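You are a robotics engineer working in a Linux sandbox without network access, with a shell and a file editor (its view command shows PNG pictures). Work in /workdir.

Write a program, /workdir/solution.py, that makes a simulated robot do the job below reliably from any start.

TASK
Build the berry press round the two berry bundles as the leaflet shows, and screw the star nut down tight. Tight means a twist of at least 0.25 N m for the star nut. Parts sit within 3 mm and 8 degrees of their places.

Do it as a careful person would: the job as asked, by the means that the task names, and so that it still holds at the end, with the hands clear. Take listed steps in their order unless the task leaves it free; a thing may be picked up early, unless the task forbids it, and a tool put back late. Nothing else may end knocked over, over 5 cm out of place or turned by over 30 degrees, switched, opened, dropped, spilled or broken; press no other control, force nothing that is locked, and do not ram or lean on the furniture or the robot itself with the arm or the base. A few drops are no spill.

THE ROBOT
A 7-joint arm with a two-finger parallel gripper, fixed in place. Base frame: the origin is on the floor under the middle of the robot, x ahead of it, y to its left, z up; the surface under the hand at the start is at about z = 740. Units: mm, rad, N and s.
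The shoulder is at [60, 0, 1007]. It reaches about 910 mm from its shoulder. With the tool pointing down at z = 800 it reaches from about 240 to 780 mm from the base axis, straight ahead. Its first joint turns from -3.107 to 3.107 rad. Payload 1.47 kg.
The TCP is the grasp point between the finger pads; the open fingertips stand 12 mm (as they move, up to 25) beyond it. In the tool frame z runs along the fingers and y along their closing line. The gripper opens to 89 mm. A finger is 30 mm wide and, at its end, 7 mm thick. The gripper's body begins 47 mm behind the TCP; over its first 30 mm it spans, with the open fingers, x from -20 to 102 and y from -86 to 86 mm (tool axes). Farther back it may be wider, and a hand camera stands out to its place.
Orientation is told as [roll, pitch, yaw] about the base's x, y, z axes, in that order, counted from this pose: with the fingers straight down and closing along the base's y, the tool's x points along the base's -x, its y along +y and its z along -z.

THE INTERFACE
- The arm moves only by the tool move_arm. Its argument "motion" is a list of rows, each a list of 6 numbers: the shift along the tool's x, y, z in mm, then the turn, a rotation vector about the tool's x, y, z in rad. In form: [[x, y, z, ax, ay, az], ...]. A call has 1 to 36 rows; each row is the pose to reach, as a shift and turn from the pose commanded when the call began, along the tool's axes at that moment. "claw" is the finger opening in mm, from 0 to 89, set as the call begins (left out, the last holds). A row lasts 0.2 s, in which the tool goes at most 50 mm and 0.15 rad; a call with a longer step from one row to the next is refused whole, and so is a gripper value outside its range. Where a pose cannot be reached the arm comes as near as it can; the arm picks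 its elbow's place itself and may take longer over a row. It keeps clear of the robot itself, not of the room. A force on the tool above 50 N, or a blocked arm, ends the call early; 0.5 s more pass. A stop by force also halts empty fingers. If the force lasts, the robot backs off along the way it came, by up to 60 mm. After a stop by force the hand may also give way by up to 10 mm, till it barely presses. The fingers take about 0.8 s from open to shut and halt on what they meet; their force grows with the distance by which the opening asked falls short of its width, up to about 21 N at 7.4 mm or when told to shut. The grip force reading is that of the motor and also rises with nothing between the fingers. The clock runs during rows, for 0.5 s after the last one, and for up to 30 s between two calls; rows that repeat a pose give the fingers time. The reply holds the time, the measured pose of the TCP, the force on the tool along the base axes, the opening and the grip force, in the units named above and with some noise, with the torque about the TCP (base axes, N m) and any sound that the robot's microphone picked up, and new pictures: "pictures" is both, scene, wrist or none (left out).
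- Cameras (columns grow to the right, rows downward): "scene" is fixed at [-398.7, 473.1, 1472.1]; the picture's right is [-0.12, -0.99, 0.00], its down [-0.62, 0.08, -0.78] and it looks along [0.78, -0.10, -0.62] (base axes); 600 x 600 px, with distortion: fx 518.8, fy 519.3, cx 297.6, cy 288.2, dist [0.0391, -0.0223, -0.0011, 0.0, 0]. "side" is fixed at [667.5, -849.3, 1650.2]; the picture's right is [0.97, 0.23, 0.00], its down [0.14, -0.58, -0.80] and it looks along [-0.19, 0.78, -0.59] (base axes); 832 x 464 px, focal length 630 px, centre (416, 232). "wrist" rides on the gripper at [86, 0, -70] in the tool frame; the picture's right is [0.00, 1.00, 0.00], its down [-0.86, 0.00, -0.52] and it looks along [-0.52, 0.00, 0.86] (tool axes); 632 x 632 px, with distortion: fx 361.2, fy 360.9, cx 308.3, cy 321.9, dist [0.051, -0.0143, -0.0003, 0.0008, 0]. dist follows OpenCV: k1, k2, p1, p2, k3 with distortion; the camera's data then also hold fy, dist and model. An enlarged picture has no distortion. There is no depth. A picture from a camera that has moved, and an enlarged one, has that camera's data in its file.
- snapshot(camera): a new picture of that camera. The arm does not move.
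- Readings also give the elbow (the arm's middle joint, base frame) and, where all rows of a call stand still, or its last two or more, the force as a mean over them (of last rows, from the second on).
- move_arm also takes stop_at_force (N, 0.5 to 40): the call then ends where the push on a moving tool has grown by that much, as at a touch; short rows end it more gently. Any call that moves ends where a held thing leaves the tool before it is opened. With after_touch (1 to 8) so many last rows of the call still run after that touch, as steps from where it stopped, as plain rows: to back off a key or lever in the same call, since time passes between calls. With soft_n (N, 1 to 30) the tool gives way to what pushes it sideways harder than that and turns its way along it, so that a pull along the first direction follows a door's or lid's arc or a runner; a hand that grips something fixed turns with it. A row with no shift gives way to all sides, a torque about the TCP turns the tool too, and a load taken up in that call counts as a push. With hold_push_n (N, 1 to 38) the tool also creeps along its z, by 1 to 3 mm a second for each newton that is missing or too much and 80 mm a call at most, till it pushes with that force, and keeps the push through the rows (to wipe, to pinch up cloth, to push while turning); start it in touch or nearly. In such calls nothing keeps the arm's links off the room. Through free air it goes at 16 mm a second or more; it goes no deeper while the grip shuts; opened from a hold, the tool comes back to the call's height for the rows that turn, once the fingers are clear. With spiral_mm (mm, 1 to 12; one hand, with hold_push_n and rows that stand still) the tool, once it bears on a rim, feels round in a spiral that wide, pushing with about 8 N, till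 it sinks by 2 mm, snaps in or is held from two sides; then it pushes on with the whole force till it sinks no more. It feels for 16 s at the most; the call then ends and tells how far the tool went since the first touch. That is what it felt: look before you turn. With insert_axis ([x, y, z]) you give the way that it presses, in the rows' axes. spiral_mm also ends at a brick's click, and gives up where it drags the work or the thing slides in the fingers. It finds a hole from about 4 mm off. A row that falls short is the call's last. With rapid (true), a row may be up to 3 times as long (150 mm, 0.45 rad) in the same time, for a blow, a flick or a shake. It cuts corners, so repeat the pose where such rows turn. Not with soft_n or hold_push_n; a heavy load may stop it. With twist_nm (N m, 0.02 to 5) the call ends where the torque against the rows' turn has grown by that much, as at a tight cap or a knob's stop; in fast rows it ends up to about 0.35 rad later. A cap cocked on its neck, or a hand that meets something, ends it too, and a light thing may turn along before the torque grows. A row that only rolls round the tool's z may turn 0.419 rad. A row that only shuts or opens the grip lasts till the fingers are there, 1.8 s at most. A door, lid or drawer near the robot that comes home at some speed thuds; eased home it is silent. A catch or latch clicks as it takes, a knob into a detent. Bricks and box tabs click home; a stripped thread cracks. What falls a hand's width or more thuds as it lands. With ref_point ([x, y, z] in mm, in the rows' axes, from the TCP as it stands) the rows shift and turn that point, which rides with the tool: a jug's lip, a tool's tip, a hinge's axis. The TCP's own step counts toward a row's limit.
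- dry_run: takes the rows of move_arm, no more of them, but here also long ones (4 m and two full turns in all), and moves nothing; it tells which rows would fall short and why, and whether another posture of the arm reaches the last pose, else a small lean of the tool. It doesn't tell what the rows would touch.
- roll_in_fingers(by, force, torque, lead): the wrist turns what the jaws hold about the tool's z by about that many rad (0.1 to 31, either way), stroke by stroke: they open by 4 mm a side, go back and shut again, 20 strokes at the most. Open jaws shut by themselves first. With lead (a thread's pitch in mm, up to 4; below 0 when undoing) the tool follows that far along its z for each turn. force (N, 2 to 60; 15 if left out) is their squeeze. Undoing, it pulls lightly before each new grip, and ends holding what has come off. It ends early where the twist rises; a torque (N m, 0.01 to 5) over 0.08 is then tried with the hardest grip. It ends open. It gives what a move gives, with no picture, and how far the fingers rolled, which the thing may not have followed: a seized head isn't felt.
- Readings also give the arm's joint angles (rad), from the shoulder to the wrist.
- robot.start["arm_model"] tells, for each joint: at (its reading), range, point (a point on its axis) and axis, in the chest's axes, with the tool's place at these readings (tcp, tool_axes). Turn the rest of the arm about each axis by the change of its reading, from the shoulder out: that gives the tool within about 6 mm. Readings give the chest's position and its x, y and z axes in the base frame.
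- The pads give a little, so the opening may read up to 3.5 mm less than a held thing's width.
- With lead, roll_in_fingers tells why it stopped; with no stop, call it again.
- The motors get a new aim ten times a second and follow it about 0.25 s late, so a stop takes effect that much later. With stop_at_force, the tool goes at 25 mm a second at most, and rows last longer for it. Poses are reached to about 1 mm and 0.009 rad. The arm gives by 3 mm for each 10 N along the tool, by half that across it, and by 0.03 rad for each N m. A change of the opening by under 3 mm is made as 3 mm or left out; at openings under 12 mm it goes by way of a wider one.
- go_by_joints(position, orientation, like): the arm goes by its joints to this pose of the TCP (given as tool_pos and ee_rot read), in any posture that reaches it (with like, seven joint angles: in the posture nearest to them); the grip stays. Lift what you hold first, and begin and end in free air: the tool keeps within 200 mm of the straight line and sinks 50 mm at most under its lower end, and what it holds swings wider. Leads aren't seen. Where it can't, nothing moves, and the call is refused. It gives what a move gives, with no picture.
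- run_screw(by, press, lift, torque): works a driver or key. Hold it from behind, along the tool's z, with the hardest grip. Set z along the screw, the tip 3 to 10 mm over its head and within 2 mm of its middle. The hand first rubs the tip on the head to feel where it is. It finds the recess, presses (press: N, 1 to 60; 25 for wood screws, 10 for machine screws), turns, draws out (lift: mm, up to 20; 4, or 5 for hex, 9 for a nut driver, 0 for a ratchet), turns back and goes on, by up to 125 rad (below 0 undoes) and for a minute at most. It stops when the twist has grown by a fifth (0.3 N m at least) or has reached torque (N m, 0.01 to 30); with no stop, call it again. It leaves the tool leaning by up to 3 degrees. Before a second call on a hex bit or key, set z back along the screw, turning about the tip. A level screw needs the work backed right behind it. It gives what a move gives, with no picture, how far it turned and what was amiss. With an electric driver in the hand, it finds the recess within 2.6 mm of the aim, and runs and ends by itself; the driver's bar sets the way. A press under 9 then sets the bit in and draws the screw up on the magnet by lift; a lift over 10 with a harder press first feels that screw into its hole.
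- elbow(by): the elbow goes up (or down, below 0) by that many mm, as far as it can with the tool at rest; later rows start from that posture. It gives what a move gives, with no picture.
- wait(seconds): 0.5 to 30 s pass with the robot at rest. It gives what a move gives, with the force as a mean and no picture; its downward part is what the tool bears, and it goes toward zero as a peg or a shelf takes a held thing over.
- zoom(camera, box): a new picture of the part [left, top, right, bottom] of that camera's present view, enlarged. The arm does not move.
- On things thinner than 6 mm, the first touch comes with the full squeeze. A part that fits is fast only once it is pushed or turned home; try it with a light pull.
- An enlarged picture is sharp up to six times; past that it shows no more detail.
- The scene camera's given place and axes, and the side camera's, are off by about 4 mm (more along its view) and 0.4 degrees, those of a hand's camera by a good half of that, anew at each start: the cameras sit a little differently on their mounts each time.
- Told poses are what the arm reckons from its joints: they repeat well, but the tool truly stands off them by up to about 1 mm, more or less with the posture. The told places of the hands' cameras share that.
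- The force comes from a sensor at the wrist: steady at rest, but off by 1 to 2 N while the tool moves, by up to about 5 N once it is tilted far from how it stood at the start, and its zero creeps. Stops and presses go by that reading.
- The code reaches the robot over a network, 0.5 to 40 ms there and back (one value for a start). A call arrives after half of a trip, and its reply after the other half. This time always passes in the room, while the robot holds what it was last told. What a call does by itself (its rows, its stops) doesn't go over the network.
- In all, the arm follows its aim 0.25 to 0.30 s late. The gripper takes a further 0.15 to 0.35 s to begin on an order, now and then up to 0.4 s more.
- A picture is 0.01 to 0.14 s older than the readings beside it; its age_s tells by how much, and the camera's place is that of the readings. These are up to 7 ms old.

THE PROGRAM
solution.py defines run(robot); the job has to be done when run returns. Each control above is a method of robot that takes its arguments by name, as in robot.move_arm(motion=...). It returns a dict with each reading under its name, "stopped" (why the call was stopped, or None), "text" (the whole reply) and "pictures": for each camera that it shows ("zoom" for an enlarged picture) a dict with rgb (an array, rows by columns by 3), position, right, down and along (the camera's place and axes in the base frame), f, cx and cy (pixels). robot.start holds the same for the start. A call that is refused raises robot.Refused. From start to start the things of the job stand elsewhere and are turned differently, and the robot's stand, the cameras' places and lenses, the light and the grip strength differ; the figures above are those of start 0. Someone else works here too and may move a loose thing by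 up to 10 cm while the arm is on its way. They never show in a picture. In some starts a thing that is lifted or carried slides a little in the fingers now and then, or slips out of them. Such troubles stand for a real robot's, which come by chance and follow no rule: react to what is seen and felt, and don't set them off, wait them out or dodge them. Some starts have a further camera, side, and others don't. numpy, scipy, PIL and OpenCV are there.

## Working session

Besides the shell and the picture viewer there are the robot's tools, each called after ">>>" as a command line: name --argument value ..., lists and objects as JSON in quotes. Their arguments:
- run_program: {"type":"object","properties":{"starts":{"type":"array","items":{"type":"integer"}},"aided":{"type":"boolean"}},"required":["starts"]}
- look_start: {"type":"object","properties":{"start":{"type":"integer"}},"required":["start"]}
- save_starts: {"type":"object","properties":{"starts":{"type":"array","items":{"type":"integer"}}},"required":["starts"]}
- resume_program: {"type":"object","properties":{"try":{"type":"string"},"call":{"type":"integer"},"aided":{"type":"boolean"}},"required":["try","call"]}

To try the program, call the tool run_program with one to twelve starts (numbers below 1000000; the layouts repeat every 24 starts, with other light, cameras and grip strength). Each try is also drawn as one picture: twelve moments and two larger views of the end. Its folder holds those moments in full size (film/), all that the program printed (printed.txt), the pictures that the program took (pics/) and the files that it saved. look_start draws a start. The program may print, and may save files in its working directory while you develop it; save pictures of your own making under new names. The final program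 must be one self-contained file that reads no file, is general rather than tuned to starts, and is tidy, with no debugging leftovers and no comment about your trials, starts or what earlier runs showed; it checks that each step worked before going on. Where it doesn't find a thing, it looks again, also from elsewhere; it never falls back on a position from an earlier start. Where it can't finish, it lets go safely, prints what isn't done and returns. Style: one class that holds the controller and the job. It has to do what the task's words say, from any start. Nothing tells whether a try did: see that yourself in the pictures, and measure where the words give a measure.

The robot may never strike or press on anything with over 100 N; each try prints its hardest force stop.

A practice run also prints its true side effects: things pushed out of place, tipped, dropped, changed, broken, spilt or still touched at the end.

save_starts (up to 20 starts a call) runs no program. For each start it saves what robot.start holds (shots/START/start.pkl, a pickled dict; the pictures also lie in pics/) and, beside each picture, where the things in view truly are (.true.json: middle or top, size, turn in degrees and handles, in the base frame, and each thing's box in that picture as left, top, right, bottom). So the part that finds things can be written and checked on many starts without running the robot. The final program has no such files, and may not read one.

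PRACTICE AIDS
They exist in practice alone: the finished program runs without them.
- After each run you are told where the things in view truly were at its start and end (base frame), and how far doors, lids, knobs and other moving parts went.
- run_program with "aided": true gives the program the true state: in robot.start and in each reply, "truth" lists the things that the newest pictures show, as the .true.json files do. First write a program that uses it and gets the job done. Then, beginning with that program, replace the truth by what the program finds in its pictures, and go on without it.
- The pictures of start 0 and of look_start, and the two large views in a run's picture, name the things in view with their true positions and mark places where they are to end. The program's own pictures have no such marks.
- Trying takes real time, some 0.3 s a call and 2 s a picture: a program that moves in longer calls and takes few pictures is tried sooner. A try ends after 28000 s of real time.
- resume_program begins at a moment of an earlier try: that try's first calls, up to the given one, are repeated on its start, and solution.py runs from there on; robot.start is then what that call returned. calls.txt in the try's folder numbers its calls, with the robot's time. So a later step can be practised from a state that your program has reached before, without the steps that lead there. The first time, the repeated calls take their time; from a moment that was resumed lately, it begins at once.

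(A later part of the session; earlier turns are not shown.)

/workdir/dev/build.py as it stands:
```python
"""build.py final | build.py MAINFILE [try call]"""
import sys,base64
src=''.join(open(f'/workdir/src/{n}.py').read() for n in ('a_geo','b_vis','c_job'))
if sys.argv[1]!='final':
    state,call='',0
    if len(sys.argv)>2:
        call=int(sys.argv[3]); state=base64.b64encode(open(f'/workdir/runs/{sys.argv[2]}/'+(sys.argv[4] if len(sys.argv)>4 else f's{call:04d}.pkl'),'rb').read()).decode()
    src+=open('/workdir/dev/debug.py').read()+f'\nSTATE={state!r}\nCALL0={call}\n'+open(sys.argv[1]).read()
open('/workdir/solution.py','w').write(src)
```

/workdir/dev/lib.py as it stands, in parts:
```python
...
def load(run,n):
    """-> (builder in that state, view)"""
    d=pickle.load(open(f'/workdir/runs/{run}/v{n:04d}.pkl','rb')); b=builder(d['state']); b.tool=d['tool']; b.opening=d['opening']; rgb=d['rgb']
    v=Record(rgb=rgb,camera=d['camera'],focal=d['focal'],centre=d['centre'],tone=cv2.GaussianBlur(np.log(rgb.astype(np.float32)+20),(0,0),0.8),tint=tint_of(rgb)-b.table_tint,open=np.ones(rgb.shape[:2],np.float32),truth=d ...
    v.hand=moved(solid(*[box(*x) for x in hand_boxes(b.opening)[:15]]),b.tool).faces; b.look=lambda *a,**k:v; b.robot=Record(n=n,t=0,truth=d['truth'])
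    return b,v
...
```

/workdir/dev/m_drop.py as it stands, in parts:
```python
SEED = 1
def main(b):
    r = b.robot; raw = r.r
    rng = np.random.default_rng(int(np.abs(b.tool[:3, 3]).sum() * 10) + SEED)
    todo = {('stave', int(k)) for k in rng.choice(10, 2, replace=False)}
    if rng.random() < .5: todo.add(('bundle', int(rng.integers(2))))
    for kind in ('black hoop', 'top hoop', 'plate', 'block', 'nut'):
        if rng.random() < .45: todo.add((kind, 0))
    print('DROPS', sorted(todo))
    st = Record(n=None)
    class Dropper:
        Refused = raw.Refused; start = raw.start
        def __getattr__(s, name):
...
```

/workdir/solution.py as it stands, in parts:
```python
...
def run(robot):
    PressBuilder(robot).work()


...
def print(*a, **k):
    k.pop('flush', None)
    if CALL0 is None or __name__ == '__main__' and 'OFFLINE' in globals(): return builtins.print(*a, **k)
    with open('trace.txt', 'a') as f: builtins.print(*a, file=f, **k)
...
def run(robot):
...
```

```bash
cd /workdir; sed -n 421,800p src/c_job.py
```

```text
            if joints is not None and self.clearance(tool, hand_boxes(self.opening), obstacles) >= 20:
                along = (tool @ self.camera_in_tool)[:3, 2]
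                alike_views = sum(max(0, 0.7 - norm(along - view.camera[:3, 2])) for view in facing_away)
                travel = np.abs(joints - self.reading['joint angles']).sum()
                options.append((4 * abs(lean - slant) + further / 100 + 8 * alike_views + travel / 5, tool))
        for _, tool in sorted(options, key=lambda option: option[0])[:5]:
            if self.travel(tool):
                return self.look(points, margin)
        return None

    def overview(self, bearings, radius=600, height=560):
        """Pictures straight down from high above the table."""
        tilt = np.arccos(self.camera_in_tool[2, 2])
        views = [self.look_from(apply(at(*self.shoulder[:2], TABLE_Z + height, bearing), [radius, 0, 0]), bearing + np.pi, tilt)
                 for bearing in bearings]
        return [view for view in views if view]

    def cover(self, views, things, table_only=False):
        """Marks in the views what the hand and these things take up, so that searches pass it over."""
        faces = faces_of(things)
        for view in views:
            taken = cv2.dilate(silhouette(view, view.hand), np.ones((9, 9))) | cv2.dilate(silhouette(view, faces), np.ones((5, 5)))
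            view.open = 1 - taken.astype(np.float32)
            if table_only:
                height, width = taken.shape
                spots = on_level(view, np.dstack(np.meshgrid(np.arange(width), np.arange(height))), TABLE_Z)
                view.open *= self.from_edge(spots) > 0

    def from_edge(self, points):
        """How far points lie within the table's edge and the arm's reach."""
        corners, points = self.table_outline, np.asarray(points)[..., :2]
        inward = unit(np.roll(corners, -1, 0) - corners) @ [[0, 1], [-1, 0]]
        return np.minimum((points @ inward.T - (corners * inward).sum(1)).min(-1), REACH - norm(points - self.shoulder[:2], axis=-1))

    def others(self, thing):
        return [other for other in self.things if other is not thing and other.pose is not None]

    def near(self, thing, spot=None):
        """The faces of the things that may stand in front of this one."""
        spot = thing.pose[:3, 3] if spot is None else spot
        return faces_of(other for other in self.others(thing) if norm((other.pose[:3, 3] - spot)[:2]) < 330)

    # ------------------------------------------------------------ finding the things

    def spot_base(self):
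        """The base's rough place: the best red disc of its size in the fixed camera's picture."""
        view = self.view_of(self.robot.start['pictures']['scene'])
        grid = level_grid([*self.shoulder[:2], TABLE_Z + 30], 900, 4)
        tint = sampled(view.tint, project(view, grid))
        red = np.clip((tint[..., 0] - 0.4) / 0.35, 0, 1) * (tint[..., 1] < 0.25) * (tint[..., 1] > -0.35)
        red *= apply(inv(view.camera), grid)[..., 2] > 100
        radius = 4 * np.hypot(*np.mgrid[-32:33, -32:33])
        score = cv2.filter2D(red, -1, np.where(radius < 87, 1.0, np.where(radius < 125, -0.7, 0)))
        return grid[np.unravel_index(score.argmax(), score.shape)]

    def seek(self, views, mesh, colours, pose, period, radius):
        """The best match of a mesh within a radius of a pose, turned every way; gives score and pose."""
        yaws = np.arange(0, period - 0.01, np.pi / 12)
        _, pose = outline_search(views, mesh, colours, [spun(mesh, pose, yaw) for yaw in yaws], radius, 3)
        yaws = np.linspace(-0.18, 0.18, 7)
        return outline_search(views, mesh, colours, [spun(mesh, pose, yaw) for yaw in yaws], 12, 1.5)

    def likely_spots(self, views, colours, height):
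        """The spots on the table where these colours show most."""
        grid = level_grid(apply(self.base.pose, UP * height), 750, 5)
        heat = cv2.GaussianBlur(sum(np.maximum(evidence(view, grid, colours), 0) for view in views), (0, 0), 4)
        spots = []
        for _ in range(4):
            row, column = np.unravel_index(heat.argmax(), heat.shape)
            if not spots or heat[row, column] > 0.02:
                spots.append(grid[row, column])
            cv2.circle(heat, (int(column), int(row)), 18, 0, -1)
        return spots

    def add(self, kind, pose):
        self.things.append(Record(kind=kind, pose=pose, place=None, last_pose=None, views=[], put_off=False))
        return self.things[-1]

    def find_base(self):
        rough = self.spot_base()
        bearing = np.arctan2(*(rough - self.shoulder)[1::-1])
        views = self.overview([bearing - 0.6, bearing + 0.6, bearing])
        if not views:
            raise RuntimeError('the table cannot be looked at')
        around = level_grid([*rough[:2], TABLE_Z], 200, 4)
        self.table_tint = np.median(sampled(views[-1].tint, project(views[-1], around)).reshape(-1, 3), 0)
        for view in views:
            view.tint -= self.table_tint
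        self.cover(views, [])
        score, pose = self.seek(views[-1:], MESHES['base'], ['red'], at(*rough[:2], TABLE_Z), 2 * np.pi, 90)
        if score < 0.4:
            raise RuntimeError('the base is not to be seen')
        self.base = self.add('base', fit(views[-1:], MESHES['base'], pose, [3, 3, 8, 0, 0, 0.05], NO_FACES).pose)
        self.base.pose[2, 3] = TABLE_Z
        return views

    def find_table(self, views):
        """The rectangle round the table's colour, cut back to where that colour prevails."""
        self.cover(views, [self.base])
        grid = level_grid(self.base.pose[:3, 3], 750, 5)
        votes = np.array([evidence(view, grid, ['table']) for view in views])
        seen, top = votes.any(0), (votes > 0.3).any(0).astype(np.uint8)
        top = cv2.morphologyEx(cv2.morphologyEx(top, cv2.MORPH_CLOSE, np.ones((3, 3))), cv2.MORPH_OPEN, np.ones((7, 7)))
        _, labels, sizes, _ = cv2.connectedComponentsWithStats(top)
        top = labels == 1 + sizes[1:, cv2.CC_STAT_AREA].argmax()
        centre, size, angle = cv2.minAreaRect(grid[top, :2].astype(np.float32))
        frame = at(*centre, yaw=np.radians(angle))
        spots = apply(inv(frame), grid)[..., :2]
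        inside = (np.abs(spots) < np.array(size) / 2).all(-1)
        limits = []
        for axis in (0, 1):
            strips = np.arange(-size[axis] / 2, size[axis] / 2 + 8, 8)
            table, whole = (np.histogram(spots[inside & mask, axis], strips)[0] for mask in (top, top | seen))
            kept = np.nonzero(table > 0.5 * whole)[0]
            limits += [strips[kept[0]] + 4, strips[kept[-1]] + 4]
        self.table_outline = apply(frame, np.c_[rectangle(*limits), np.zeros(4)])[:, :2]

    def find_leaflet(self, views):
        pose = self.base.pose @ at(200)
        for radius, step in ((150, 8), (60, 4), (20, 4)):
            poses = [pose @ at(yaw=radius * share) for share in np.linspace(-0.001, 0.001, 7)]
            score, pose = outline_search(views, MESHES['leaflet'], ['paper'], poses, radius, step)
        if score > 0.1:
            self.add('leaflet', pose)

    def calibrate(self, views):
        """Finds how the camera sits on the hand, and the base's pose, from views of the base from all sides."""
        centre = self.base.pose[:3, 3]
        bearing = np.arctan2(*(centre - self.shoulder)[1::-1])
        sightings = []
        for turn, back, height, pitch in ((np.pi, 20, 320, 0.45), (-1.6, 150, 290, 0), (-0.3, 120, 310, 0), (1.4, 150, 290, 0)):
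            eye = apply(at(*centre, bearing + turn), [-back, 0, height])
            view = self.look_from(eye, bearing + turn, pitch, apply(self.base.pose, POINTS['base']))
            if view:
                shifts = lattice(view.camera[:3, :3], 10, 10, 0)
                pose = align(view, MESHES['base'], [shifted(self.base.pose, UP * z) for z in (0, -4, 4, -8, 8)], NO_FACES, shifts)
                match = fit([view], MESHES['base'], pose, [5, 5, 5, 0.02, 0.02, 0.03], NO_FACES,
                            reaches=(1.5, 1, 1, 0.7, 0.7, 0.5, 0.4, 0.3))
                if match.quality > 0.55:
                    sightings.append((view.camera, inv(view.camera) @ match.pose))
        if len(sightings) < 3:
            raise RuntimeError('the base cannot be measured')

        def misfit(state):
            ring = self.base.pose @ at(*state[:4]) @ at(z=40)
            errors = [untwist(inv(ring) @ camera @ twist(state[4:]) @ seen @ at(z=40)) / [0.4, 0.4, 0.6, 0.003, 0.003, 0.005]
                      for camera, seen in sightings]
            return np.r_[np.ravel(errors), state[2], state[4:] / [3, 3, 6, 0.006, 0.006, 0.006]]

        state = least_squares(misfit, np.zeros(10), loss='soft_l1').x
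        self.base.pose = self.base.pose @ at(*state[:4])
        self.mount = twist(state[4:])
        for view in views:
            view.camera = view.camera @ self.mount

    def find_parts(self, views):
        pieces = [MESHES['rack']] + [moved(MESHES['stave'], slot) for slot in RACK_SLOTS]
        full_rack = Record(faces=np.concatenate([piece.faces for piece in pieces]))
        for _ in range(2):
            self.cover(views, self.things, True)
            matches = [self.seek(views, full_rack, ['tan', 'brown'], at(*spot[:2], TABLE_Z), np.pi, 90)
                       for spot in self.likely_spots(views, ['tan', 'brown'], 40)]
            score, pose = max(matches, key=lambda match: match[0])
            if score < 0.3:
                raise RuntimeError('a rack of staves is not to be seen')
            self.add('rack', pose)
            for slot in RACK_SLOTS:
                self.add('stave', pose @ slot)
        doubtful = []
        for kind in ('bundle', 'bundle', 'top hoop', 'plate', 'block', 'nut', 'black hoop'):
            self.cover(views, self.things, True)
            colours, period = KINDS[kind].colours, 2 * np.pi / len(KINDS[kind].turns)
            matches = [self.seek(views, MESHES[kind], colours, at(*spot[:2], TABLE_Z), period, 90)
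                       for spot in self.likely_spots(views, colours, 15)]
            score, pose = max(matches, key=lambda match: match[0])
            part = self.add(kind, pose)
            doubtful += [part] if score < 0.25 else []
            self.trace('surveyed', self.things[-1], views[-1], pose, score=score, all=[float(m[0]) for m in matches])
        for part in doubtful:
            self.locate(part)

    def best_fit(self, part, views, guesses, spread, **options):
        blockers = self.near(part, guesses[0][:3, 3])
        matches = [fit(views, MESHES[part.kind], guess, spread, blockers, at(*middle(part.kind, guess)), **options)
                   for guess in guesses]
        return max(matches, key=lambda match: match.quality)

    def colour_share(self, part, view, pose):
        """From -1 to 1: how well the part's colour shows where it would be seen at this pose."""
        points = apply(pose, POINTS[part.kind][::3])
        points = points[~hidden(view.camera[:3, 3], points, np.concatenate([view.hand, self.near(part, pose[:3, 3])]))]
        view.open[:] = 1
        return evidence(view, points[None], KINDS[part.kind].colours).mean() if len(points) else 0.0

    def inspect(self, part):
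        """Measures a loose part from above; False if it is not where it was thought to be."""
        view = self.look_at(points_of(part))
        if view is None:
            return False
        mesh, guesses = MESHES[part.kind], [part.pose]
        self.cover([view], [other for other in self.others(part) if other.kind != 'rack'])
        for side in (0, np.pi) if part.kind == 'bundle' else (0,):
            poses = [spun(mesh, part.pose, side + yaw) for yaw in np.linspace(-0.45, 0.45, 13)]
            guesses.append(outline_search([view], mesh, KINDS[part.kind].colours, poses, 12, 1)[1])
        match = self.best_fit(part, [view], guesses, [3, 3, 0.5, 0.005, 0.005, 0.1])
        share = self.colour_share(part, view, match.pose)
        self.trace('inspect', part, view, match.pose, quality=match.quality, share=share)
        if match.quality < (0.45 if share > 0.6 else 0.6) or share < -0.3:
            return False
        part.pose, part.views = grounded(part.kind, match.pose), [view]
        return True

    def confirm(self, part):
        """Takes one more picture of a measured part, from where the hand is; False if the part has gone."""
        views = part.views[-3:] + [self.look(points_of(part), 30)]
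        match = self.best_fit(part, views, [part.pose], [1.5, 1.5, 1, 0.02, 0.02, 0.03])
        self.trace('confirm', part, views[-1], match.pose, quality=match.latest, mean=match.quality)
        if match.latest < 0.45:
            return False
        part.pose, part.views = grounded(part.kind, match.pose), views
        return True

    def same_colour(self, part):
        colours = KINDS[part.kind].colours
        return [other for other in self.others(part) if (KINDS[other.kind].colours if other.kind in KINDS
                                                         else {'base': ['red'], 'rack': ['tan']}.get(other.kind)) == colours]

    def identify(self, part, spot):
        """Looks at a spot from three sides for a part that may stand or lie there in any way."""
        size = 45 + norm(np.ptp(POINTS[part.kind], axis=0)[[0, 2]]) / 2
        room, views = box_corners(np.array([[-size, size, -size, size, 0, 70]])) + [*spot[:2], TABLE_Z], []
        for slant in (0.2, 0.6, 0.6):
            view = self.look_at(room, slant, 320, views, 0)
            views += [view] if view else []
        return len(views) > 1 and self.recognise(part, spot, views)

    def guess_poses(self, part, spot, views):
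        """Poses near a spot at which the part would fill its colour in the views: resting on the table, or in any way."""
        colours, votes = KINDS[part.kind].colours, []
        self.cover(views, self.same_colour(part), True)
        for view in views:
            vote = likeness(view.tint, colours) * view.open
            vote = np.where(silhouette(view, self.near(part, spot)), np.maximum(vote, 0), vote)
            votes.append(cv2.GaussianBlur(vote, (0, 0), 1.5))
        tumbled = tumble_search(views, votes, POINTS[part.kind], np.r_[spot[:2], TABLE_Z])[:4]
        at_rest = [self.seek(views, MESHES[part.kind], colours, resting(part.kind, lie, spot), 2 * np.pi, 90)[1]
                   for lie in KINDS[part.kind].lies]
        guesses = [pose @ turn for pose in tumbled for turn in evenly(4)]
        guesses += [spun(MESHES[part.kind], pose, yaw) for pose in at_rest for yaw in (0, np.pi)]
        return guesses + ([] if part.last_pose is None else [part.last_pose])

    def recognise(self, part, spot, views):
        options = dict(spread=[5, 5, 5, 0.15, 0.15, 0.15], reaches=(4, 3, 2, 1.2, 0.7, 0.4))
        match = self.best_fit(part, views, self.guess_poses(part, spot, views), **options)
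        random = np.random.default_rng(0)
        for turns in (24, 1, 1):
            if match.quality < 0.88:
                pivot = at(*middle(part.kind, match.pose))
                jolts = random.normal(0, [2, 2, 3, 0.15, 0.15, 0.15], (8, 6))
                guesses = [match.pose @ turn for turn in evenly(turns)]
                guesses += [pivot @ twist(jolt) @ inv(pivot) @ match.pose for jolt in jolts]
                match = self.best_fit(part, views, guesses, **options)
        match = self.best_fit(part, views, [match.pose], [2, 2, 2, 0.05, 0.05, 0.05])
        share = np.mean([self.colour_share(part, view, match.pose) for view in views])
        self.trace('found', part, views[-1], match.pose, quality=match.quality, share=share)
        twins = [other for other in self.others(part) if other.kind == part.kind
                 and norm(middle(part.kind, other.pose) - middle(part.kind, match.pose)) < 9]
        if match.quality < 0.56 or share < 0.05 or twins or self.from_edge(middle(part.kind, match.pose)) < 0:
            return False
        part.pose, part.views = grounded(part.kind, match.pose), views
        return True

    def search(self, part):
        """Looks for a missing part: round the spot where it was last, then over the whole table."""
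        if self.tool[2, 3] < TABLE_Z + 200 and self.reach(shifted(self.tool, 80 * UP)) is not None:
            self.move(shifted(self.tool, 80 * UP), stop_at_force=8)
        bearing = np.arctan2(*(self.base.pose[:3, 3] - self.shoulder)[1::-1])
        for stage in range(3):
            if stage:
                views = self.overview(bearing + np.linspace(-0.3, 0.3, 2 + stage) * (1 + stage), 700 - 100 * stage)
            elif part.last_pose is not None:
                room = level_grid([*middle(part.kind, part.last_pose)[:2], TABLE_Z], 220, 220).reshape(-1, 3)
                views = [view for view in [self.look_at(room, 0, 430)] if view]
            else:
                continue
            self.cover(views, self.same_colour(part), True)
            spots = self.likely_spots(views, KINDS[part.kind].colours, 15) if views else []
            spots = spots[:3] + ([] if stage else [middle(part.kind, part.last_pose)])
            if any(self.identify(part, spot) for spot in spots):
                return True
        return False

    def measure_held(self, points=np.zeros((0, 3))):
        """Measures how the part sits in the fingers, where it may have slid or swung; gives the view."""
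        part = self.held
        mesh, pose = MESHES[part.kind], self.tool @ self.in_hand
        part.pose = pose
        view = self.look(np.concatenate([points_of(part), points]), 25)
        pads, blockers = self.tool @ at(z=finger_tip(self.opening) - 10), self.near(part)
        spread = [2, 1, 2, 0.05 if 'hoop' in part.kind else 0.02, 0.06, 0.02]
        match = fit([view], mesh, pose, spread, blockers, pads)
        qualities = [match.quality]
        for angle in (0, -0.15, 0.15, -0.35, 0.35, -0.7, 0.7, -1.1, 1.1):
            if match.quality > (0.9 if abs(angle) < 0.2 else 0.7):
                break
            swung = [pads @ pitched(angle + more) @ inv(pads) @ pose for more in np.r_[0, np.linspace(-0.2, 0.2, 16)]]
            guess = align(view, mesh, swung, blockers, lattice(pads[:3, :3], 9, 0, 12, step=1.5))
            slid = fit([view], mesh, guess, spread, blockers, pads)
            qualities.append(slid.quality)
            match = slid if slid.quality > match.quality + 0.07 else match
        self.trace('held', part, view, match.pose, quality=match.quality, tried=qualities, slid=untwist(inv(pads) @ match.pose @ inv(pose) @ pads))
        part.pose = match.pose
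        self.in_hand = inv(self.tool) @ part.pose
        return view

    def trace(self, *items, **named):
        pass

    # ------------------------------------------------------------ choosing grips

    def obstacles_round(self, spot, without):
        points = self.obstacles(without)
        return points[norm((points - spot)[:, :2], axis=1) < 420]

    def strain(self, tool, width, points, least):
        """What it costs for the hand to come straight to this pose and work there; None if there is no room."""
        if tool[2, 2] > -0.3:
            return None
        gaps = []
        for back, play in ((0, 0), (0, PLAY), (12, PLAY), (30, PLAY), (60, PLAY)):
            gaps.append(self.clearance(tool @ at(z=-back), hand_boxes(width + play), points))
            if gaps[-1] < least:
                return None
        return 6 / min(gaps + [6]) - 1

    def ways_in(self, part, place, slack):
        """The grips with which the part can be put into this place, the easiest first, up to a slack in cost."""
        kind, ways = KINDS[part.kind], []
        points = self.obstacles_round(self.base.pose[:3, 3], part)
        for grip, turn in product(sorted(kind.grips, key=lambda grip: grip.cost), kind.turns):
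            if ways and grip.cost > min(way.cost for way in ways) + slack:
                break
            for drop in kind.drops:
                tool = self.base.pose @ place @ turn @ at(z=drop) @ grip.tool
                strain = self.strain(tool, grip.width, points, 1.0)
                joints = None if strain is None else self.reach(tool, shifted(tool, UP * kind.looks[0]), tool @ at(z=-50))
                if joints is not None:
                    winding = (joints[6] + 3) / 3 if part.kind == 'nut' else 0
                    ways.append(Record(grip=grip, support=self.base, place=place @ turn, drop=drop, looks=kind.looks,
                                       joints=joints, cost=grip.cost + strain + drop / 4 + winding))
                    if strain < 0.5:
                        break
        return sorted(ways, key=lambda way: way.cost)

    def access(self, part, pose, grip, points):
        """The cost and joint angles of taking the part at this pose, or of leaving it there; None if impossible."""
        tool = pose @ grip.tool
        strain = self.strain(tool, grip.width, points, 1.5)
        if strain is None or box_gap(hand_boxes(grip.width + PLAY), apply(inv(grip.tool), POINTS[part.kind])) < 1:
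            return None
        joints = self.reach(tool, tool @ at(z=-65), shifted(tool, 30 * UP))
        return None if joints is None else Record(cost=strain, joints=joints)

    def direct_plan(self, part, pose, ways):
        """The easiest way to take the part at this pose and put it in its place with one grip."""
        best, known = None, {}
        points = self.obstacles_round(pose[:3, 3], part)
        for way, (index, turn) in product(ways, enumerate(alike(part.kind))):
            if best and way.cost >= best.cost:
                break
            if (id(way.grip), index) not in known:
                known[id(way.grip), index] = self.access(part, pose @ turn, way.grip, points)
            pick = known[id(way.grip), index]
            if pick:
                winding = abs(pick.joints[6] - way.joints[6]) + abs(pick.joints[6] - self.reading['joint angles'][6])
                cost = way.cost + pick.cost + winding / 10
                if not best or cost < best.cost:
                    best = Record(turn=turn, way=way, cost=cost)
        return best
```

```bash
cd /workdir; sed -n 801,1170p src/c_job.py
```

```text
    def table_stops(self, part, lie):
        """Groups of places, a free spot on the table each, where the part can be put down lying in this way."""
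        size = norm(apply(resting(part.kind, lie, np.zeros(2)), POINTS[part.kind])[:, :2], axis=1).max()
        spots = level_grid([*self.base.pose[:2, 3], TABLE_Z], 700, 20).reshape(-1, 3)
        reach = norm((spots - self.shoulder)[:, :2], axis=1)
        spots = spots[(reach > 380) & (reach < 690) & (self.from_edge(spots) > size + 25)]
        room = cKDTree(self.obstacles(part)[:, :2]).query(spots[:, :2])[0] - size
        merit = np.minimum(room, 90) - 0.08 * norm((spots - part.pose[:3, 3])[:, :2], axis=1)
        chosen = []
        for k in np.argsort(-merit):
            if room[k] > 8 and len(chosen) < 8 and all(norm(spots[k] - spot) > 70 for spot in chosen):
                chosen.append(spots[k])
        return [[Record(support=None, place=resting(part.kind, turn @ lie, spot), drop=0.0, looks=(30,))
                 for turn in evenly(12)] for spot in chosen]

    def stops(self, part):
        """Groups of places where the part can be stood upright for a new grip; for a stave, the empty rack slots."""
        if part.kind != 'stave':
            return self.table_stops(part, at())
        staves = [other.pose[:3, 3] for other in self.others(part) if other.kind == 'stave']
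        slots = [(rack, slot) for rack in self.things if rack.kind == 'rack' for slot in RACK_SLOTS
                 if all(norm(apply(rack.pose, slot[:3, 3]) - stave) > 15 for stave in staves)]
        slots.sort(key=lambda item: norm(apply(item[0].pose, item[1][:3, 3]) - self.shoulder))
        return [[Record(support=rack, place=slot @ turn, drop=1.0, looks=(110, 26)) for turn in evenly(2)]
                for rack, slot in slots]

    def picks(self, part, pose):
        """The easiest grips that can take the part at this pose."""
        kind, points, picks = KINDS[part.kind], self.obstacles_round(pose[:3, 3], part), []
        known = kind.grips + kind.spare + (level_grips(pose) if part.kind == 'bundle' else [])
        for grip, turn in product(sorted(known, key=lambda grip: grip.cost), alike(part.kind)):
            pick = self.access(part, pose @ turn, grip, points) if len(picks) < 40 else None
            if pick:
                picks.append(Record(grip=grip, turn=turn, joints=pick.joints, cost=grip.cost + pick.cost))
        return sorted(picks, key=lambda pick: pick.cost)

    def ways_aside(self, part, picks, group):
        """For each stop of a group, the easiest of these picks that can leave the part there; the easiest first."""
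        plans = []
        for stop in group:
            points = self.obstacles_round(pose_of(stop)[:3, 3], part)
            for pick in picks:
                there = self.access(part, pose_of(stop), pick.grip, points)
                if there:
                    cost = pick.cost + there.cost + np.abs(there.joints - pick.joints)[4:].sum() / 4
                    plans.append(Record(turn=pick.turn, way=Record(grip=pick.grip, **vars(stop)), cost=cost))
                    break
        return sorted(plans, key=lambda plan: plan.cost)

    def staged_plan(self, part, pose, ways):
        """The easiest way to take the part at this pose to a stop from which one more grip puts it in its place."""
        picks = self.picks(part, pose)
        for group in self.stops(part) if picks else []:
            plans = []
            for plan in self.ways_aside(part, picks, group):
                onward = self.direct_plan(part, pose_of(plan.way), ways[:40])
                if onward:
                    plan.cost += onward.cost
                    plans.append(plan)
            if plans:
                return min(plans, key=lambda plan: plan.cost)
        return None

    def plan(self, part, place):
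        """How to grip the part and where to take it: to its place, to a stop on the way, or to a freer spot."""
        ways = self.ways_in(part, place, 3.5)
        if not ways:
            return None
        direct = self.direct_plan(part, part.pose, ways)
        if direct and direct.cost < ways[0].cost + 3.5:
            return direct
        staged = self.staged_plan(part, part.pose, ways)
        if direct or staged:
            return direct if direct and (not staged or direct.cost < staged.cost + 2) else staged
        picks, aside = self.picks(part, part.pose), None
        for lie in nearest_lies(part.kind, part.pose) if picks else []:
            for group in self.table_stops(part, lie)[:4]:
                for plan in self.ways_aside(part, picks, group):
                    if self.staged_plan(part, pose_of(plan.way), ways):
                        return plan
                    aside = aside or plan
        return self.direct_plan(part, part.pose, self.ways_in(part, place, np.inf)) or aside

    # ------------------------------------------------------------ handling

    def holding(self):
        return max(0.5 * self.grip_width, self.grip_width - 7) < self.opening < self.grip_width + 5

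    def lose(self, part):
        part.last_pose, part.pose, self.held = part.pose, None, None

    def draw_clear(self):
        """Slides the held part out from under the base's tray, if it reaches under it."""
        points, tray, obstacles = points_of(self.held), points_of(self.base), self.obstacles(self.held)
        tray, around = cKDTree(tray[tray[:, 2] > TABLE_Z + 12, :2]), cKDTree(obstacles)
        low = points[points[:, 2] < TABLE_Z + 17]
        outward = np.arctan2(*(self.held.pose - self.base.pose)[1::-1, 3])
        shifts = [apply(at(yaw=outward + turn), [length, 0, 1]) for length in range(0, 60, 5) for turn in (0, 0.5, -0.5, 1, -1)]
        shifts = [shift for shift in shifts if tray.query((low + shift)[:, :2])[0].min(initial=9) > 4]
        if not shifts or not shifts[0][:2].any():
            return True

        def room(shift):
            hand = self.clearance(shifted(self.tool, shift + 3 * UP), hand_boxes(self.opening), obstacles)
            return min(around.query(points + shift)[0].min(), hand, 4)

        return self.move(shifted(self.tool, max(shifts, key=room)), 4, stop_at_force=8)

    def lift(self):
        """Raises the held part straight up, clear of what it stood in or beside."""
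        if not self.draw_clear():
            return False
        points, obstacles = apply(self.tool @ self.in_hand, POINTS[self.held.kind]), self.obstacles(self.held)
        beside = obstacles[cKDTree(points[:, :2]).query(obstacles[:, :2])[0] < 15]
        rise = max(30, beside[:, 2].max(initial=0) - points[:, 2].min() + 12)
        rise = next((rise for rise in np.arange(rise, 30, -20) if self.reach(shifted(self.tool, UP * rise)) is not None), 30)
        return self.move(shifted(self.tool, UP * rise), 6)

    def pick(self, part, plan):
        """Takes the part; False if it was not where it was thought to be or the grip failed."""
        grip = plan.way.grip
        part.pose = part.pose @ plan.turn
        if not self.travel(part.pose @ grip.tool @ at(z=-65)):
            grip.cost += 2
            return False
        self.set_fingers(grip.width + PLAY)
        if not self.confirm(part):
            return False
        tool = part.pose @ grip.tool
        self.move(tool @ at(z=-45))
        if not self.move(tool, 5, stop_at_force=5):
            grip.cost += 1
        elif self.confirm(part):
            self.set_fingers(0)
            self.grip_width = grip.width
            self.trace('gripped', part, width=grip.width, opening=self.opening, force=self.reading['grasp_force'])
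            if self.holding():
                self.held, self.in_hand = part, inv(self.tool) @ part.pose
                return True
            grip.cost += 1
            self.set_fingers(grip.width + PLAY)
        self.move(tool @ at(z=-65), 10)
        return False

    def let_go(self):
        self.held.pose, self.held = self.tool @ self.in_hand, None
        self.set_fingers(self.grip_width + PLAY)
        self.move(self.tool @ at(z=-50), 12)

    def line_up(self, way):
        """Looks at the held part and at what is to take it; gives the pose that the part is to get."""
        if not way.support:
            self.measure_held()
            return way.place
        support = way.support
        points = points_of(support)
        view = self.measure_held(points[norm((points - apply(support.pose, way.place[:3, 3]))[:, :2], axis=1) < 70])
        match = fit([view], MESHES[support.kind], support.pose, [1, 1, 1, 0.002, 0.002, 0.01], self.near(support),
                    reaches=(1.5, 1, 0.7, 0.4, 0.3))
        self.trace('base', support, view, match.pose, quality=match.quality, off=untwist(inv(support.pose) @ match.pose))
        return (match.pose if match.quality > 0.5 else support.pose) @ way.place

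    def can_finish(self, way, goal):
        """Whether the hand, with the part sitting as it does, has room and reach to bring it to the goal."""
        tool = shifted(goal, UP * way.drop) @ inv(self.in_hand)
        return (self.strain(tool, self.grip_width, self.obstacles(self.held), 0.3) is not None
                and self.reach(tool, shifted(tool, UP * way.looks[0])) is not None)

    def lower(self, tool):
        """Lowers the held part to this pose; if it lands on the spindle's tip, it feels round for it with its hole."""
        if self.move(tool, 2.5, stop_at_force=5) or self.held.kind not in ('plate', 'block') or not self.holding():
            return
        if abs((inv(self.base.pose) @ self.tool @ self.in_hand)[2, 3] - SPINDLE_TOP) < 8:
            reply = self.robot.move_arm(motion=[[0.0] * 6] * 3, hold_push_n=4, spiral_mm=4, insert_axis=(-self.tool[2, :3]).tolist())
            self.note(reply)
            self.trace('note', self.held, left=(self.tool - tool)[:3, 3], force=self.reading['ft_force'], text=reply['text'][:400])
            self.move(shifted(self.tool, UP * (tool - self.tool)[2, 3]), 2.5, stop_at_force=5)

    def deliver(self, way):
        """Lines the held part up and lowers it until it is home; False if it is not."""
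        goal = pose_of(way)

        def above(height):
            return shifted(goal, UP * height) @ inv(self.in_hand)

        if not self.travel(above(way.looks[0])):
            return False
        for nudge in (0, 2, -2):
            for height in way.looks:
                if height != way.looks[0] and not self.move(above(height), 5, stop_at_force=5):
                    break
                if not self.holding():
                    return False
                goal = shifted(self.line_up(way), nudge * unit(self.tool[:3, 0] * [1, 1, 0]))
                if not self.can_finish(way, goal):
                    self.move(shifted(self.tool, UP * (way.looks[0] - height)), 8)
                    return False
                if np.abs(untwist(inv(self.tool) @ above(height)) / [1, 1, 4, 0.02, 0.02, 0.02]).max() > 0.5:
                    self.move(above(height), 5, rest=1)
            else:
                self.lower(above(way.drop))
                self.trace('lowered', self.held, left=(self.tool - above(way.drop))[:3, 3], force=self.reading['ft_force'])
                if (self.tool - above(0))[2, 3] < max(8, way.drop + 2.5):
                    return self.holding()
            if not self.holding():
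                return False
            self.move(shifted(self.tool, UP * (above(way.looks[0]) - self.tool)[2, 3]), 8)
        return False

    def set_down(self):
        """Puts the held part on a free spot; failing that, lowers it until it touches."""
        part = self.held
        part.pose = self.tool @ self.in_hand
        grip = Record(tool=inv(self.in_hand), width=self.grip_width)
        hold = [Record(grip=grip, turn=at(), joints=np.array(self.reading['joint angles']), cost=0)]
        groups = self.stops(part) + self.table_stops(part, part.pose)
        options = filter(None, (self.ways_aside(part, hold, group) for group in groups))
        delivered = any(self.holding() and self.deliver(plans[0].way) for plans in islice(options, 2))
        if not delivered and self.holding():
            self.move(shifted(self.tool, UP * (TABLE_Z - apply(self.tool @ self.in_hand, POINTS[part.kind])[:, 2].min())),
                      5, stop_at_force=4)
        self.let_go()

    def in_place(self, part, place):
        """Whether the part's pose agrees with its place."""
        errors = np.array([untwist(inv(self.base.pose @ place @ at(z=20)) @ part.pose @ turn @ at(z=20)) for turn in alike(part.kind)])
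        limits = [3, 3, 3, 0.06, 0.06, 0.3 if part.kind == 'plate' else 0.1]
        return bool((np.abs(errors) < limits).all(1).any())

    def seated(self, part, place):
        """Looks whether a part that has just been let go sits in its place."""
        part.pose = self.base.pose @ place
        view = self.look(points_of(part), 20)
        match = self.best_fit(part, [view], [part.pose], [0.7, 0.7, 2, 0.02, 0.02, 0.08])
        self.trace('seated', part, view, match.pose, quality=match.quality, off=untwist(inv(part.pose) @ match.pose))
        part.pose = match.pose
        return match.quality > 0.55 and self.in_place(part, place)

    def start_thread(self):
        """Turns the held nut on the spindle under a light push; True if it then withstands a light pull."""
        self.move(shifted(self.tool, -8 * UP), 0.4, stop_at_force=3)
        angles = np.arange(0.15, min(2.7 - self.reading['joint angles'][6], 5.4), 0.15)
        self.note(self.robot.move_arm(motion=[[0, 0, 0, 0, 0, float(angle)] for angle in angles], hold_push_n=4,
                                      twist_nm=0.2, ref_point=self.in_hand[:3, 3].tolist()))
        pressed = self.tool
        self.trace('turned', self.held, h=(self.tool @ self.in_hand)[2, 3] - TABLE_Z, angle=angles[-1], moment=self.reading['moment'])
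        self.move(shifted(pressed, 5 * UP), 0.4, stop_at_force=6)
        self.trace('pulled', self.held, rise=(self.tool - pressed)[2, 3], force=self.reading['ft_force'])
        if (self.tool - pressed)[2, 3] > 2.5:
            return False
        self.note(self.robot.move_arm(motion=[[0.0] * 6] * 6, hold_push_n=1))
        return True

    def tighten(self):
        """Turns the nut down until it stands still under more than the twist asked for."""
        for _ in range(8):
            reply = self.robot.roll_in_fingers(by=4 * np.pi, lead=THREAD_PITCH, torque=1.4 * TIGHT)
            self.note(reply)
            self.trace('rolled', None, by=reply['fingers rolled'], z=self.tool[2, 3] - TABLE_Z, stopped=reply['stopped'])
            if 'torque' in str(reply['stopped']) and abs(reply['fingers rolled']) < 0.3:
                return True
        return False

    # ------------------------------------------------------------ the job

    def locate(self, part):
        if part.pose is not None and not self.inspect(part):
            self.lose(part)
        if part.pose is None and not self.search(part):
            raise RuntimeError(f'the {part.kind} is not to be found')

    def attempt(self, part, places):
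        """Takes the part to the first of the free places, or to a stop on the way; gives its place once it is in one."""
        self.locate(part)
        for place in places:
            if part.kind != 'nut' and self.in_place(part, place):
                return place
        plan = self.plan(part, places[0])
        self.trace('plan', part, plan=plan and [plan.way.grip.tool, plan.way.grip.width, plan.way.support and plan.way.support.kind, plan.way.drop, plan.cost])
        if plan is None and part.put_off:
            raise RuntimeError(f'the {part.kind} cannot be gripped')
        part.put_off = plan is None
        if part.put_off or not self.pick(part, plan):
            return None
        final = plan.way.support is self.base
        if self.lift() and self.deliver(plan.way):
            if part.kind != 'nut' or not final:
                self.let_go()
                return places[0] if final and self.seated(part, plan.way.place) else None
            if self.start_thread():
                self.held = None
                return places[0]
        if self.holding():
            plan.way.grip.cost += 1
            self.set_down()
        else:
            part.pose = self.tool @ self.in_hand
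            self.lose(part)
        return None

    def count_placed(self, kind):
        return sum(thing.kind == kind and thing.place is not None for thing in self.things)

    def rank(self, part):
        """Loose parts are taken in this order: those in the way on the base, those that stand upright, the near ones."""
        spot = middle(part.kind, part.pose)
        return (part.put_off, norm((spot - self.base.pose[:3, 3])[:2]) > 110, abs(part.pose[2, 2]) < 0.9,
                norm(spot - self.shoulder))

    def fit_next(self, kind):
        places = [place for place in KINDS[kind].places if not any(place is thing.place for thing in self.things)]
        loose = [thing for thing in self.things if thing.kind == kind and thing.place is None]
        for _ in range(14):
            for part in loose:
                if part.pose is None:
                    self.locate(part)
            part = min(loose, key=self.rank)
            part.place = self.attempt(part, places)
            if part.place is not None:
                part.pose, part.views = self.base.pose @ part.place, []
                return
        raise RuntimeError(f'the {kind} does not go into its place')

    def survey(self):
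        views = self.find_base()
        self.find_table(views)
        self.find_leaflet(views)
        self.calibrate(views)
        self.find_parts(views)

    def build(self):
        for kind, info in KINDS.items():
            while self.count_placed(kind) < len(info.places):
                self.fit_next(kind)
        tight = self.tighten()
        self.move(self.tool @ at(z=-70), 12)
        if not tight:
            raise RuntimeError('the nut does not get tight')

    def give_up(self, reason):
        """Puts down what the hand holds, draws the hand back and tells what is left to do."""
        try:
            if self.held and self.holding():
                self.set_down()
            self.move(shifted(self.tool, 60 * UP), 10, stop_at_force=8)
        except self.robot.Refused as refusal:
            print(f'The hand could not be drawn back: {refusal}')
        missing = [kind for kind, info in KINDS.items() if self.count_placed(kind) < len(info.places)]
        print(f'Not finished: {reason}. Still to do: ' + ''.join(f'{kind}, ' for kind in missing) + 'tightening the nut.')

    def work(self):
        try:
            self.survey()
            self.build()
        except (RuntimeError, self.robot.Refused) as reason:
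            self.give_up(reason)
        else:
            print('The press is built and the star nut is tight.')


def run(robot):
    PressBuilder(robot).work()
```

```bash
cd /workdir; cat dev/ev.py; cat dev/k34.py; ls runs/019_start100 | head -20
```

```text
"""events in runs: ev.py RUNPREFIX [maxlines] [kinds to skip]"""
import sys,glob,re
def num(l,k):
    m=re.search(k+r'=(-?[\d.]+)',l); return float(m.group(1)) if m else None
def vec(l,k):
    m=re.search(k+r'\[([^\]]*)\]',l); return [abs(float(x)) for x in m.group(1).replace('|','').split()] if m else None
for d in sorted(glob.glob(f'/workdir/runs/{sys.argv[1]}*'),key=lambda d:int(d.split('start')[1])):
    out=[];kind='';last=''
    try: lines=open(d+'/trace.txt').read().split('\n')
    except OSError: continue
    for l in lines:
        if l.startswith('#'): last=l.split()[1]
        if l.startswith('=='): kind=l.split(' cpu')[0].split(' ',2)[2]; continue
        if kind in sys.argv[3:]: continue
        q=num(l,'quality'); q=1 if q is None else q; e=vec(l,'err '); e=max(e) if e else 0
        tag=l.split()[2] if l.startswith('#') and len(l.split())>2 else ''
        odd=('STOP' in l and kind!='nut') or 'REFUSED' in l or 'SOUND' in l or 'Error' in l or 'KEYS' in l or tag in('found','note')
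        if tag=='inspect': odd|=q<0.7 or num(l,'share')<0 or e>2.5
        if tag=='confirm': odd|=q<0.52 or e>2.5
        if tag=='held':
            s=vec(l,'slid='); odd|=q<0.55 or max(s[:3])>3.5 or max(s[3:])>4 or e>2.5
        if tag=='seated': o=vec(l,'off='); odd|=q<0.65 or max(o[:3])>2.3 or max(o[3:5])>2.5 or e>3
        if tag=='surveyed': odd|=num(l,'score')<0.35
        if tag=='plan': odd|='plan=None' in l or ' base ' not in l
        if odd:
            l=re.sub(r'stopped in row (\d+): the force on the tool changed.*got',r'touch row \1',l); l=re.sub(r'; the commanded pose is now the measured one| all=\[.*?\]| tried=\[.*?\]|quality','',l)
            out.append(l.strip()[:160])
    print('---',d.split('/')[-1],len(out),last); print('\n'.join(out[:int(sys.argv[2]) if len(sys.argv)>2 else 8]))
# Monte Carlo: chains of plans for dropped parts
exec(open('/workdir/dev/lib.py').read())
rng=np.random.default_rng(int(sys.argv[1])); kinds=sys.argv[3:]
runs={}
for d in sorted(glob.glob('/workdir/runs/01[4-9]_*')): runs[int(d.split('start')[1])%24]=d.split('/')[-1]
for rep in range(int(sys.argv[2])):
  for s,run in runs.items():
    b=builder(f'{run}/'+sorted(glob.glob(f'/workdir/runs/{run}/s0*.pkl'))[0].split('/')[-1]); b.reading={'joint angles':np.zeros(7)}
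    b.things=[t for t in b.things if t.pose is not None]
    for kind,info in KINDS.items():
        skip=rng.integers(10)
        for k,place in enumerate(info.places):
            c=[x for x in b.things if x.kind==kind and x.place is None]
            if not c: continue
            part=min(c,key=lambda x:norm(x.pose[:3,3]-b.shoulder))
            if kind in kinds and (kind!='stave' or k==skip):
                tree=cKDTree(b.obstacles(part)[:,:2]); home=part.pose[:3,3].copy()
                for _ in range(300):
                    lie=info.lies[rng.integers(len(info.lies))]
                    if kind in('bundle','stave') and abs(lie[2,2])>.5: continue
                    if kind=='plate': lie=at()
                    if kind=='bundle' and lie[2,0]<-.5: lie=lie@at(yaw=rng.choice([0,.19,-.19,.36,-.36]))
                    spot=home+(b.base.pose[:3,3]-home)*rng.uniform(0,1)+rng.normal(0,60,3)
                    pose=resting(kind,at(yaw=rng.uniform(0,6.3))@lie,spot); P=apply(pose,POINTS[kind])
                    if tree.query(P[:,:2])[0].min()>1.5 and tree.query(pose[:2,3])[0]>(60 if 'hoop' in kind else 0) and b.from_edge(P).min()>0: break
                part.pose=pose; t=time.time(); gap=round(tree.query(P[:,:2])[0].min()); steps=0
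                st=b.state()
                while steps<5:
                    p=b.plan(part,place); steps+=1
                    if p is None or p.way.support is b.base: break
                    part.pose=pose_of(p.way)
                ok=p is not None and steps<5
                print(s,kind,'ok' if ok else 'NONE',steps,short(pose),pose[2,:3].round(1),'reach',round(norm(pose[:2,3]-b.shoulder[:2])),'gap',gap,'t',round(time.time()-t),flush=True)
                if not ok: pickle.dump((st,kind,k),open(f'/workdir/dev/none/{kind[:3]}_{sys.argv[1]}_{rep}_{s}_{k}.pkl','wb'))
            part.pose,part.place=b.base.pose@place,place
calls.txt
film
film.png
o0009.jpg
o0024.jpg
o0028.jpg
o0032.jpg
o0051.jpg
o0054.jpg
o0058.jpg
o0062.jpg
o0069.jpg
o0076.jpg
o0080.jpg
o0084.jpg
o0090.jpg
o0093.jpg
o0098.jpg
o0101.jpg
o0104.jpg
```

View /workdir/start0/pics/000_scene.png

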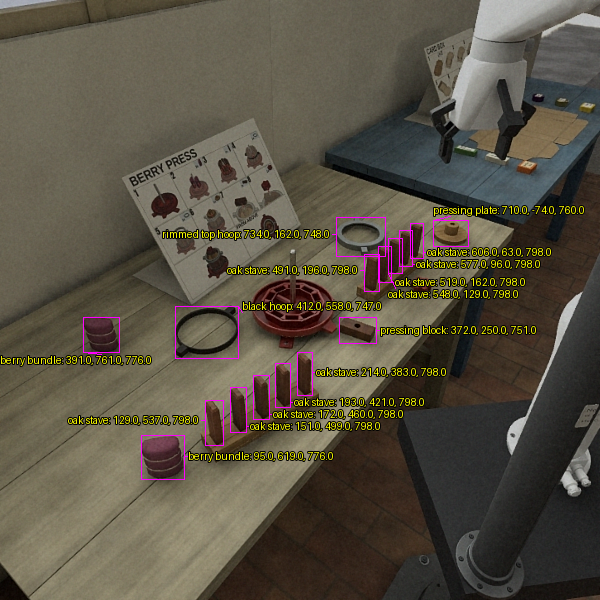

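```bash
cd /workdir; cp -r src dev/src_020; sed -i 's/^SEED = 1/SEED = 2/; s/rng.choice(10, 2, replace=False)/rng.choice(10, 1, replace=False)/; s/if rng.random() < .5: todo.add((.bundle., int(rng.integers(2))))/if rng.random() < .9: todo.add(("bundle", int(rng.integers(2))))/' dev/m_drop.py; head -9 dev/m_drop.py; python dev/build.py dev/m_drop.py; python -m pyflakes solution.py 2>&1 | head; cat dev/lib.py | head -40
cat > dev/smoke.py <<'E'
import pickle,sys,os,importlib.util,numpy as np
os.makedirs('/tmp/sm',exist_ok=True); os.chdir('/tmp/sm')
spec=importlib.util.spec_from_file_location('solution','/workdir/solution.py'); m=importlib.util.module_from_spec(spec); sys.modules['solution']=m; spec.loader.exec_module(m)
class Stop(BaseException): pass
class R:
    class Refused(Exception): pass
    start=pickle.load(open('/workdir/shots/0/start.pkl','rb'))
    def __getattr__(s,n):
        def c(**k): print('first call',n,str(k)[:200]); raise Stop
        return c
try: m.run(R())
except Stop: print('ok')
E
python dev/smoke.py
```

```text
SEED = 2
def main(b):
    r = b.robot; raw = r.r
    rng = np.random.default_rng(int(np.abs(b.tool[:3, 3]).sum() * 10) + SEED)
    todo = {('stave', int(k)) for k in rng.choice(10, 1, replace=False)}
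    if rng.random() < .9: todo.add(("bundle", int(rng.integers(2))))
    for kind in ('black hoop', 'top hoop', 'plate', 'block', 'nut'):
        if rng.random() < .45: todo.add((kind, 0))
    print('DROPS', sorted(todo))
python3.13: No module named pyflakes
import sys,pickle,json,glob,time
exec(''.join(open(f'/workdir/src/{n}.py').read() for n in ('a_geo','b_vis','c_job')))
CALL0=0;STATE='';OFFLINE=1
exec(open('/workdir/dev/debug.py').read())
def load(run,n):
    """-> (builder in that state, view)"""
    d=pickle.load(open(f'/workdir/runs/{run}/v{n:04d}.pkl','rb')); b=builder(d['state']); b.tool=d['tool']; b.opening=d['opening']; rgb=d['rgb']
    v=Record(rgb=rgb,camera=d['camera'],focal=d['focal'],centre=d['centre'],tone=cv2.GaussianBlur(np.log(rgb.astype(np.float32)+20),(0,0),0.8),tint=tint_of(rgb)-b.table_tint,open=np.ones(rgb.shape[:2],np.float32),truth=d['truth'],n=n)
    v.hand=moved(solid(*[box(*x) for x in hand_boxes(b.opening)[:15]]),b.tool).faces; b.look=lambda *a,**k:v; b.robot=Record(n=n,t=0,truth=d['truth'])
    return b,v
def builder(state):
    if isinstance(state,str): state=open('/workdir/runs/'+state,'rb').read()
    b=Debug.__new__(Debug); d=pickle.loads(state); f,c=d.pop('lens_'); vars(b).update(d); b.lens=Record(focal=f,centre=c); b.robot=Record(n=0,t=0,truth=None)
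    for t in b.things: t.last_pose=getattr(t,'last_pose',None); t.views=[]; t.put_off=getattr(t,'put_off',False)
    return b
def overlay(v,meshes,k=1,blockers=np.zeros((0,4,3)),gap=1.0):
    im=cv2.resize(np.ascontiguousarray(v.rgb[:,:,::-1]),None,fx=k,fy=k,interpolation=cv2.INTER_CUBIC)
    for m in meshes:
        P,_=visible_edges(m,v.camera[:3,3],blockers,gap)
        for u,w in (project(v,P)+.5)*k-.5:
            if 0<=u<im.shape[1]-1 and 0<=w<im.shape[0]-1: im[int(round(w)):int(round(w))+2,int(round(u)):int(round(u))+2]=(0,255,0)
    return im
def sheet(ims,cols,size=None,out='/workdir/dev/t.png'):
    if size: ims=[cv2.resize(i,(size,size),interpolation=cv2.INTER_AREA) for i in ims]
    ims=list(ims)
    while len(ims)%cols: ims.append(ims[0]*0)
    cv2.imwrite(out,np.vstack([np.hstack(ims[k:k+cols]) for k in range(0,len(ims),cols)]))
def truth(s):
    out={}
    for f in glob.glob(f'/workdir/shots/{s%24}/pics/*.true.json'):
        for t in json.load(open(f))['things']:
            if t['name'] in NAMES: out[(t['name'],*t['centre'])]=(NAMES[t['name']],at(t['centre'][0],t['centre'][1],t['foot_top_z'][0],np.radians(t['yaw'])))
    return list(out.values())

first call go_by_joints {'position': [611.1379019309885, 115.83562053766872, 1195.489192607924], 'orientation': [1.244196967675748e-08, 0.5426705699803862, -2.934692474332169], 'like': [0.20670585616342257, -0.09229964226249
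ok
```

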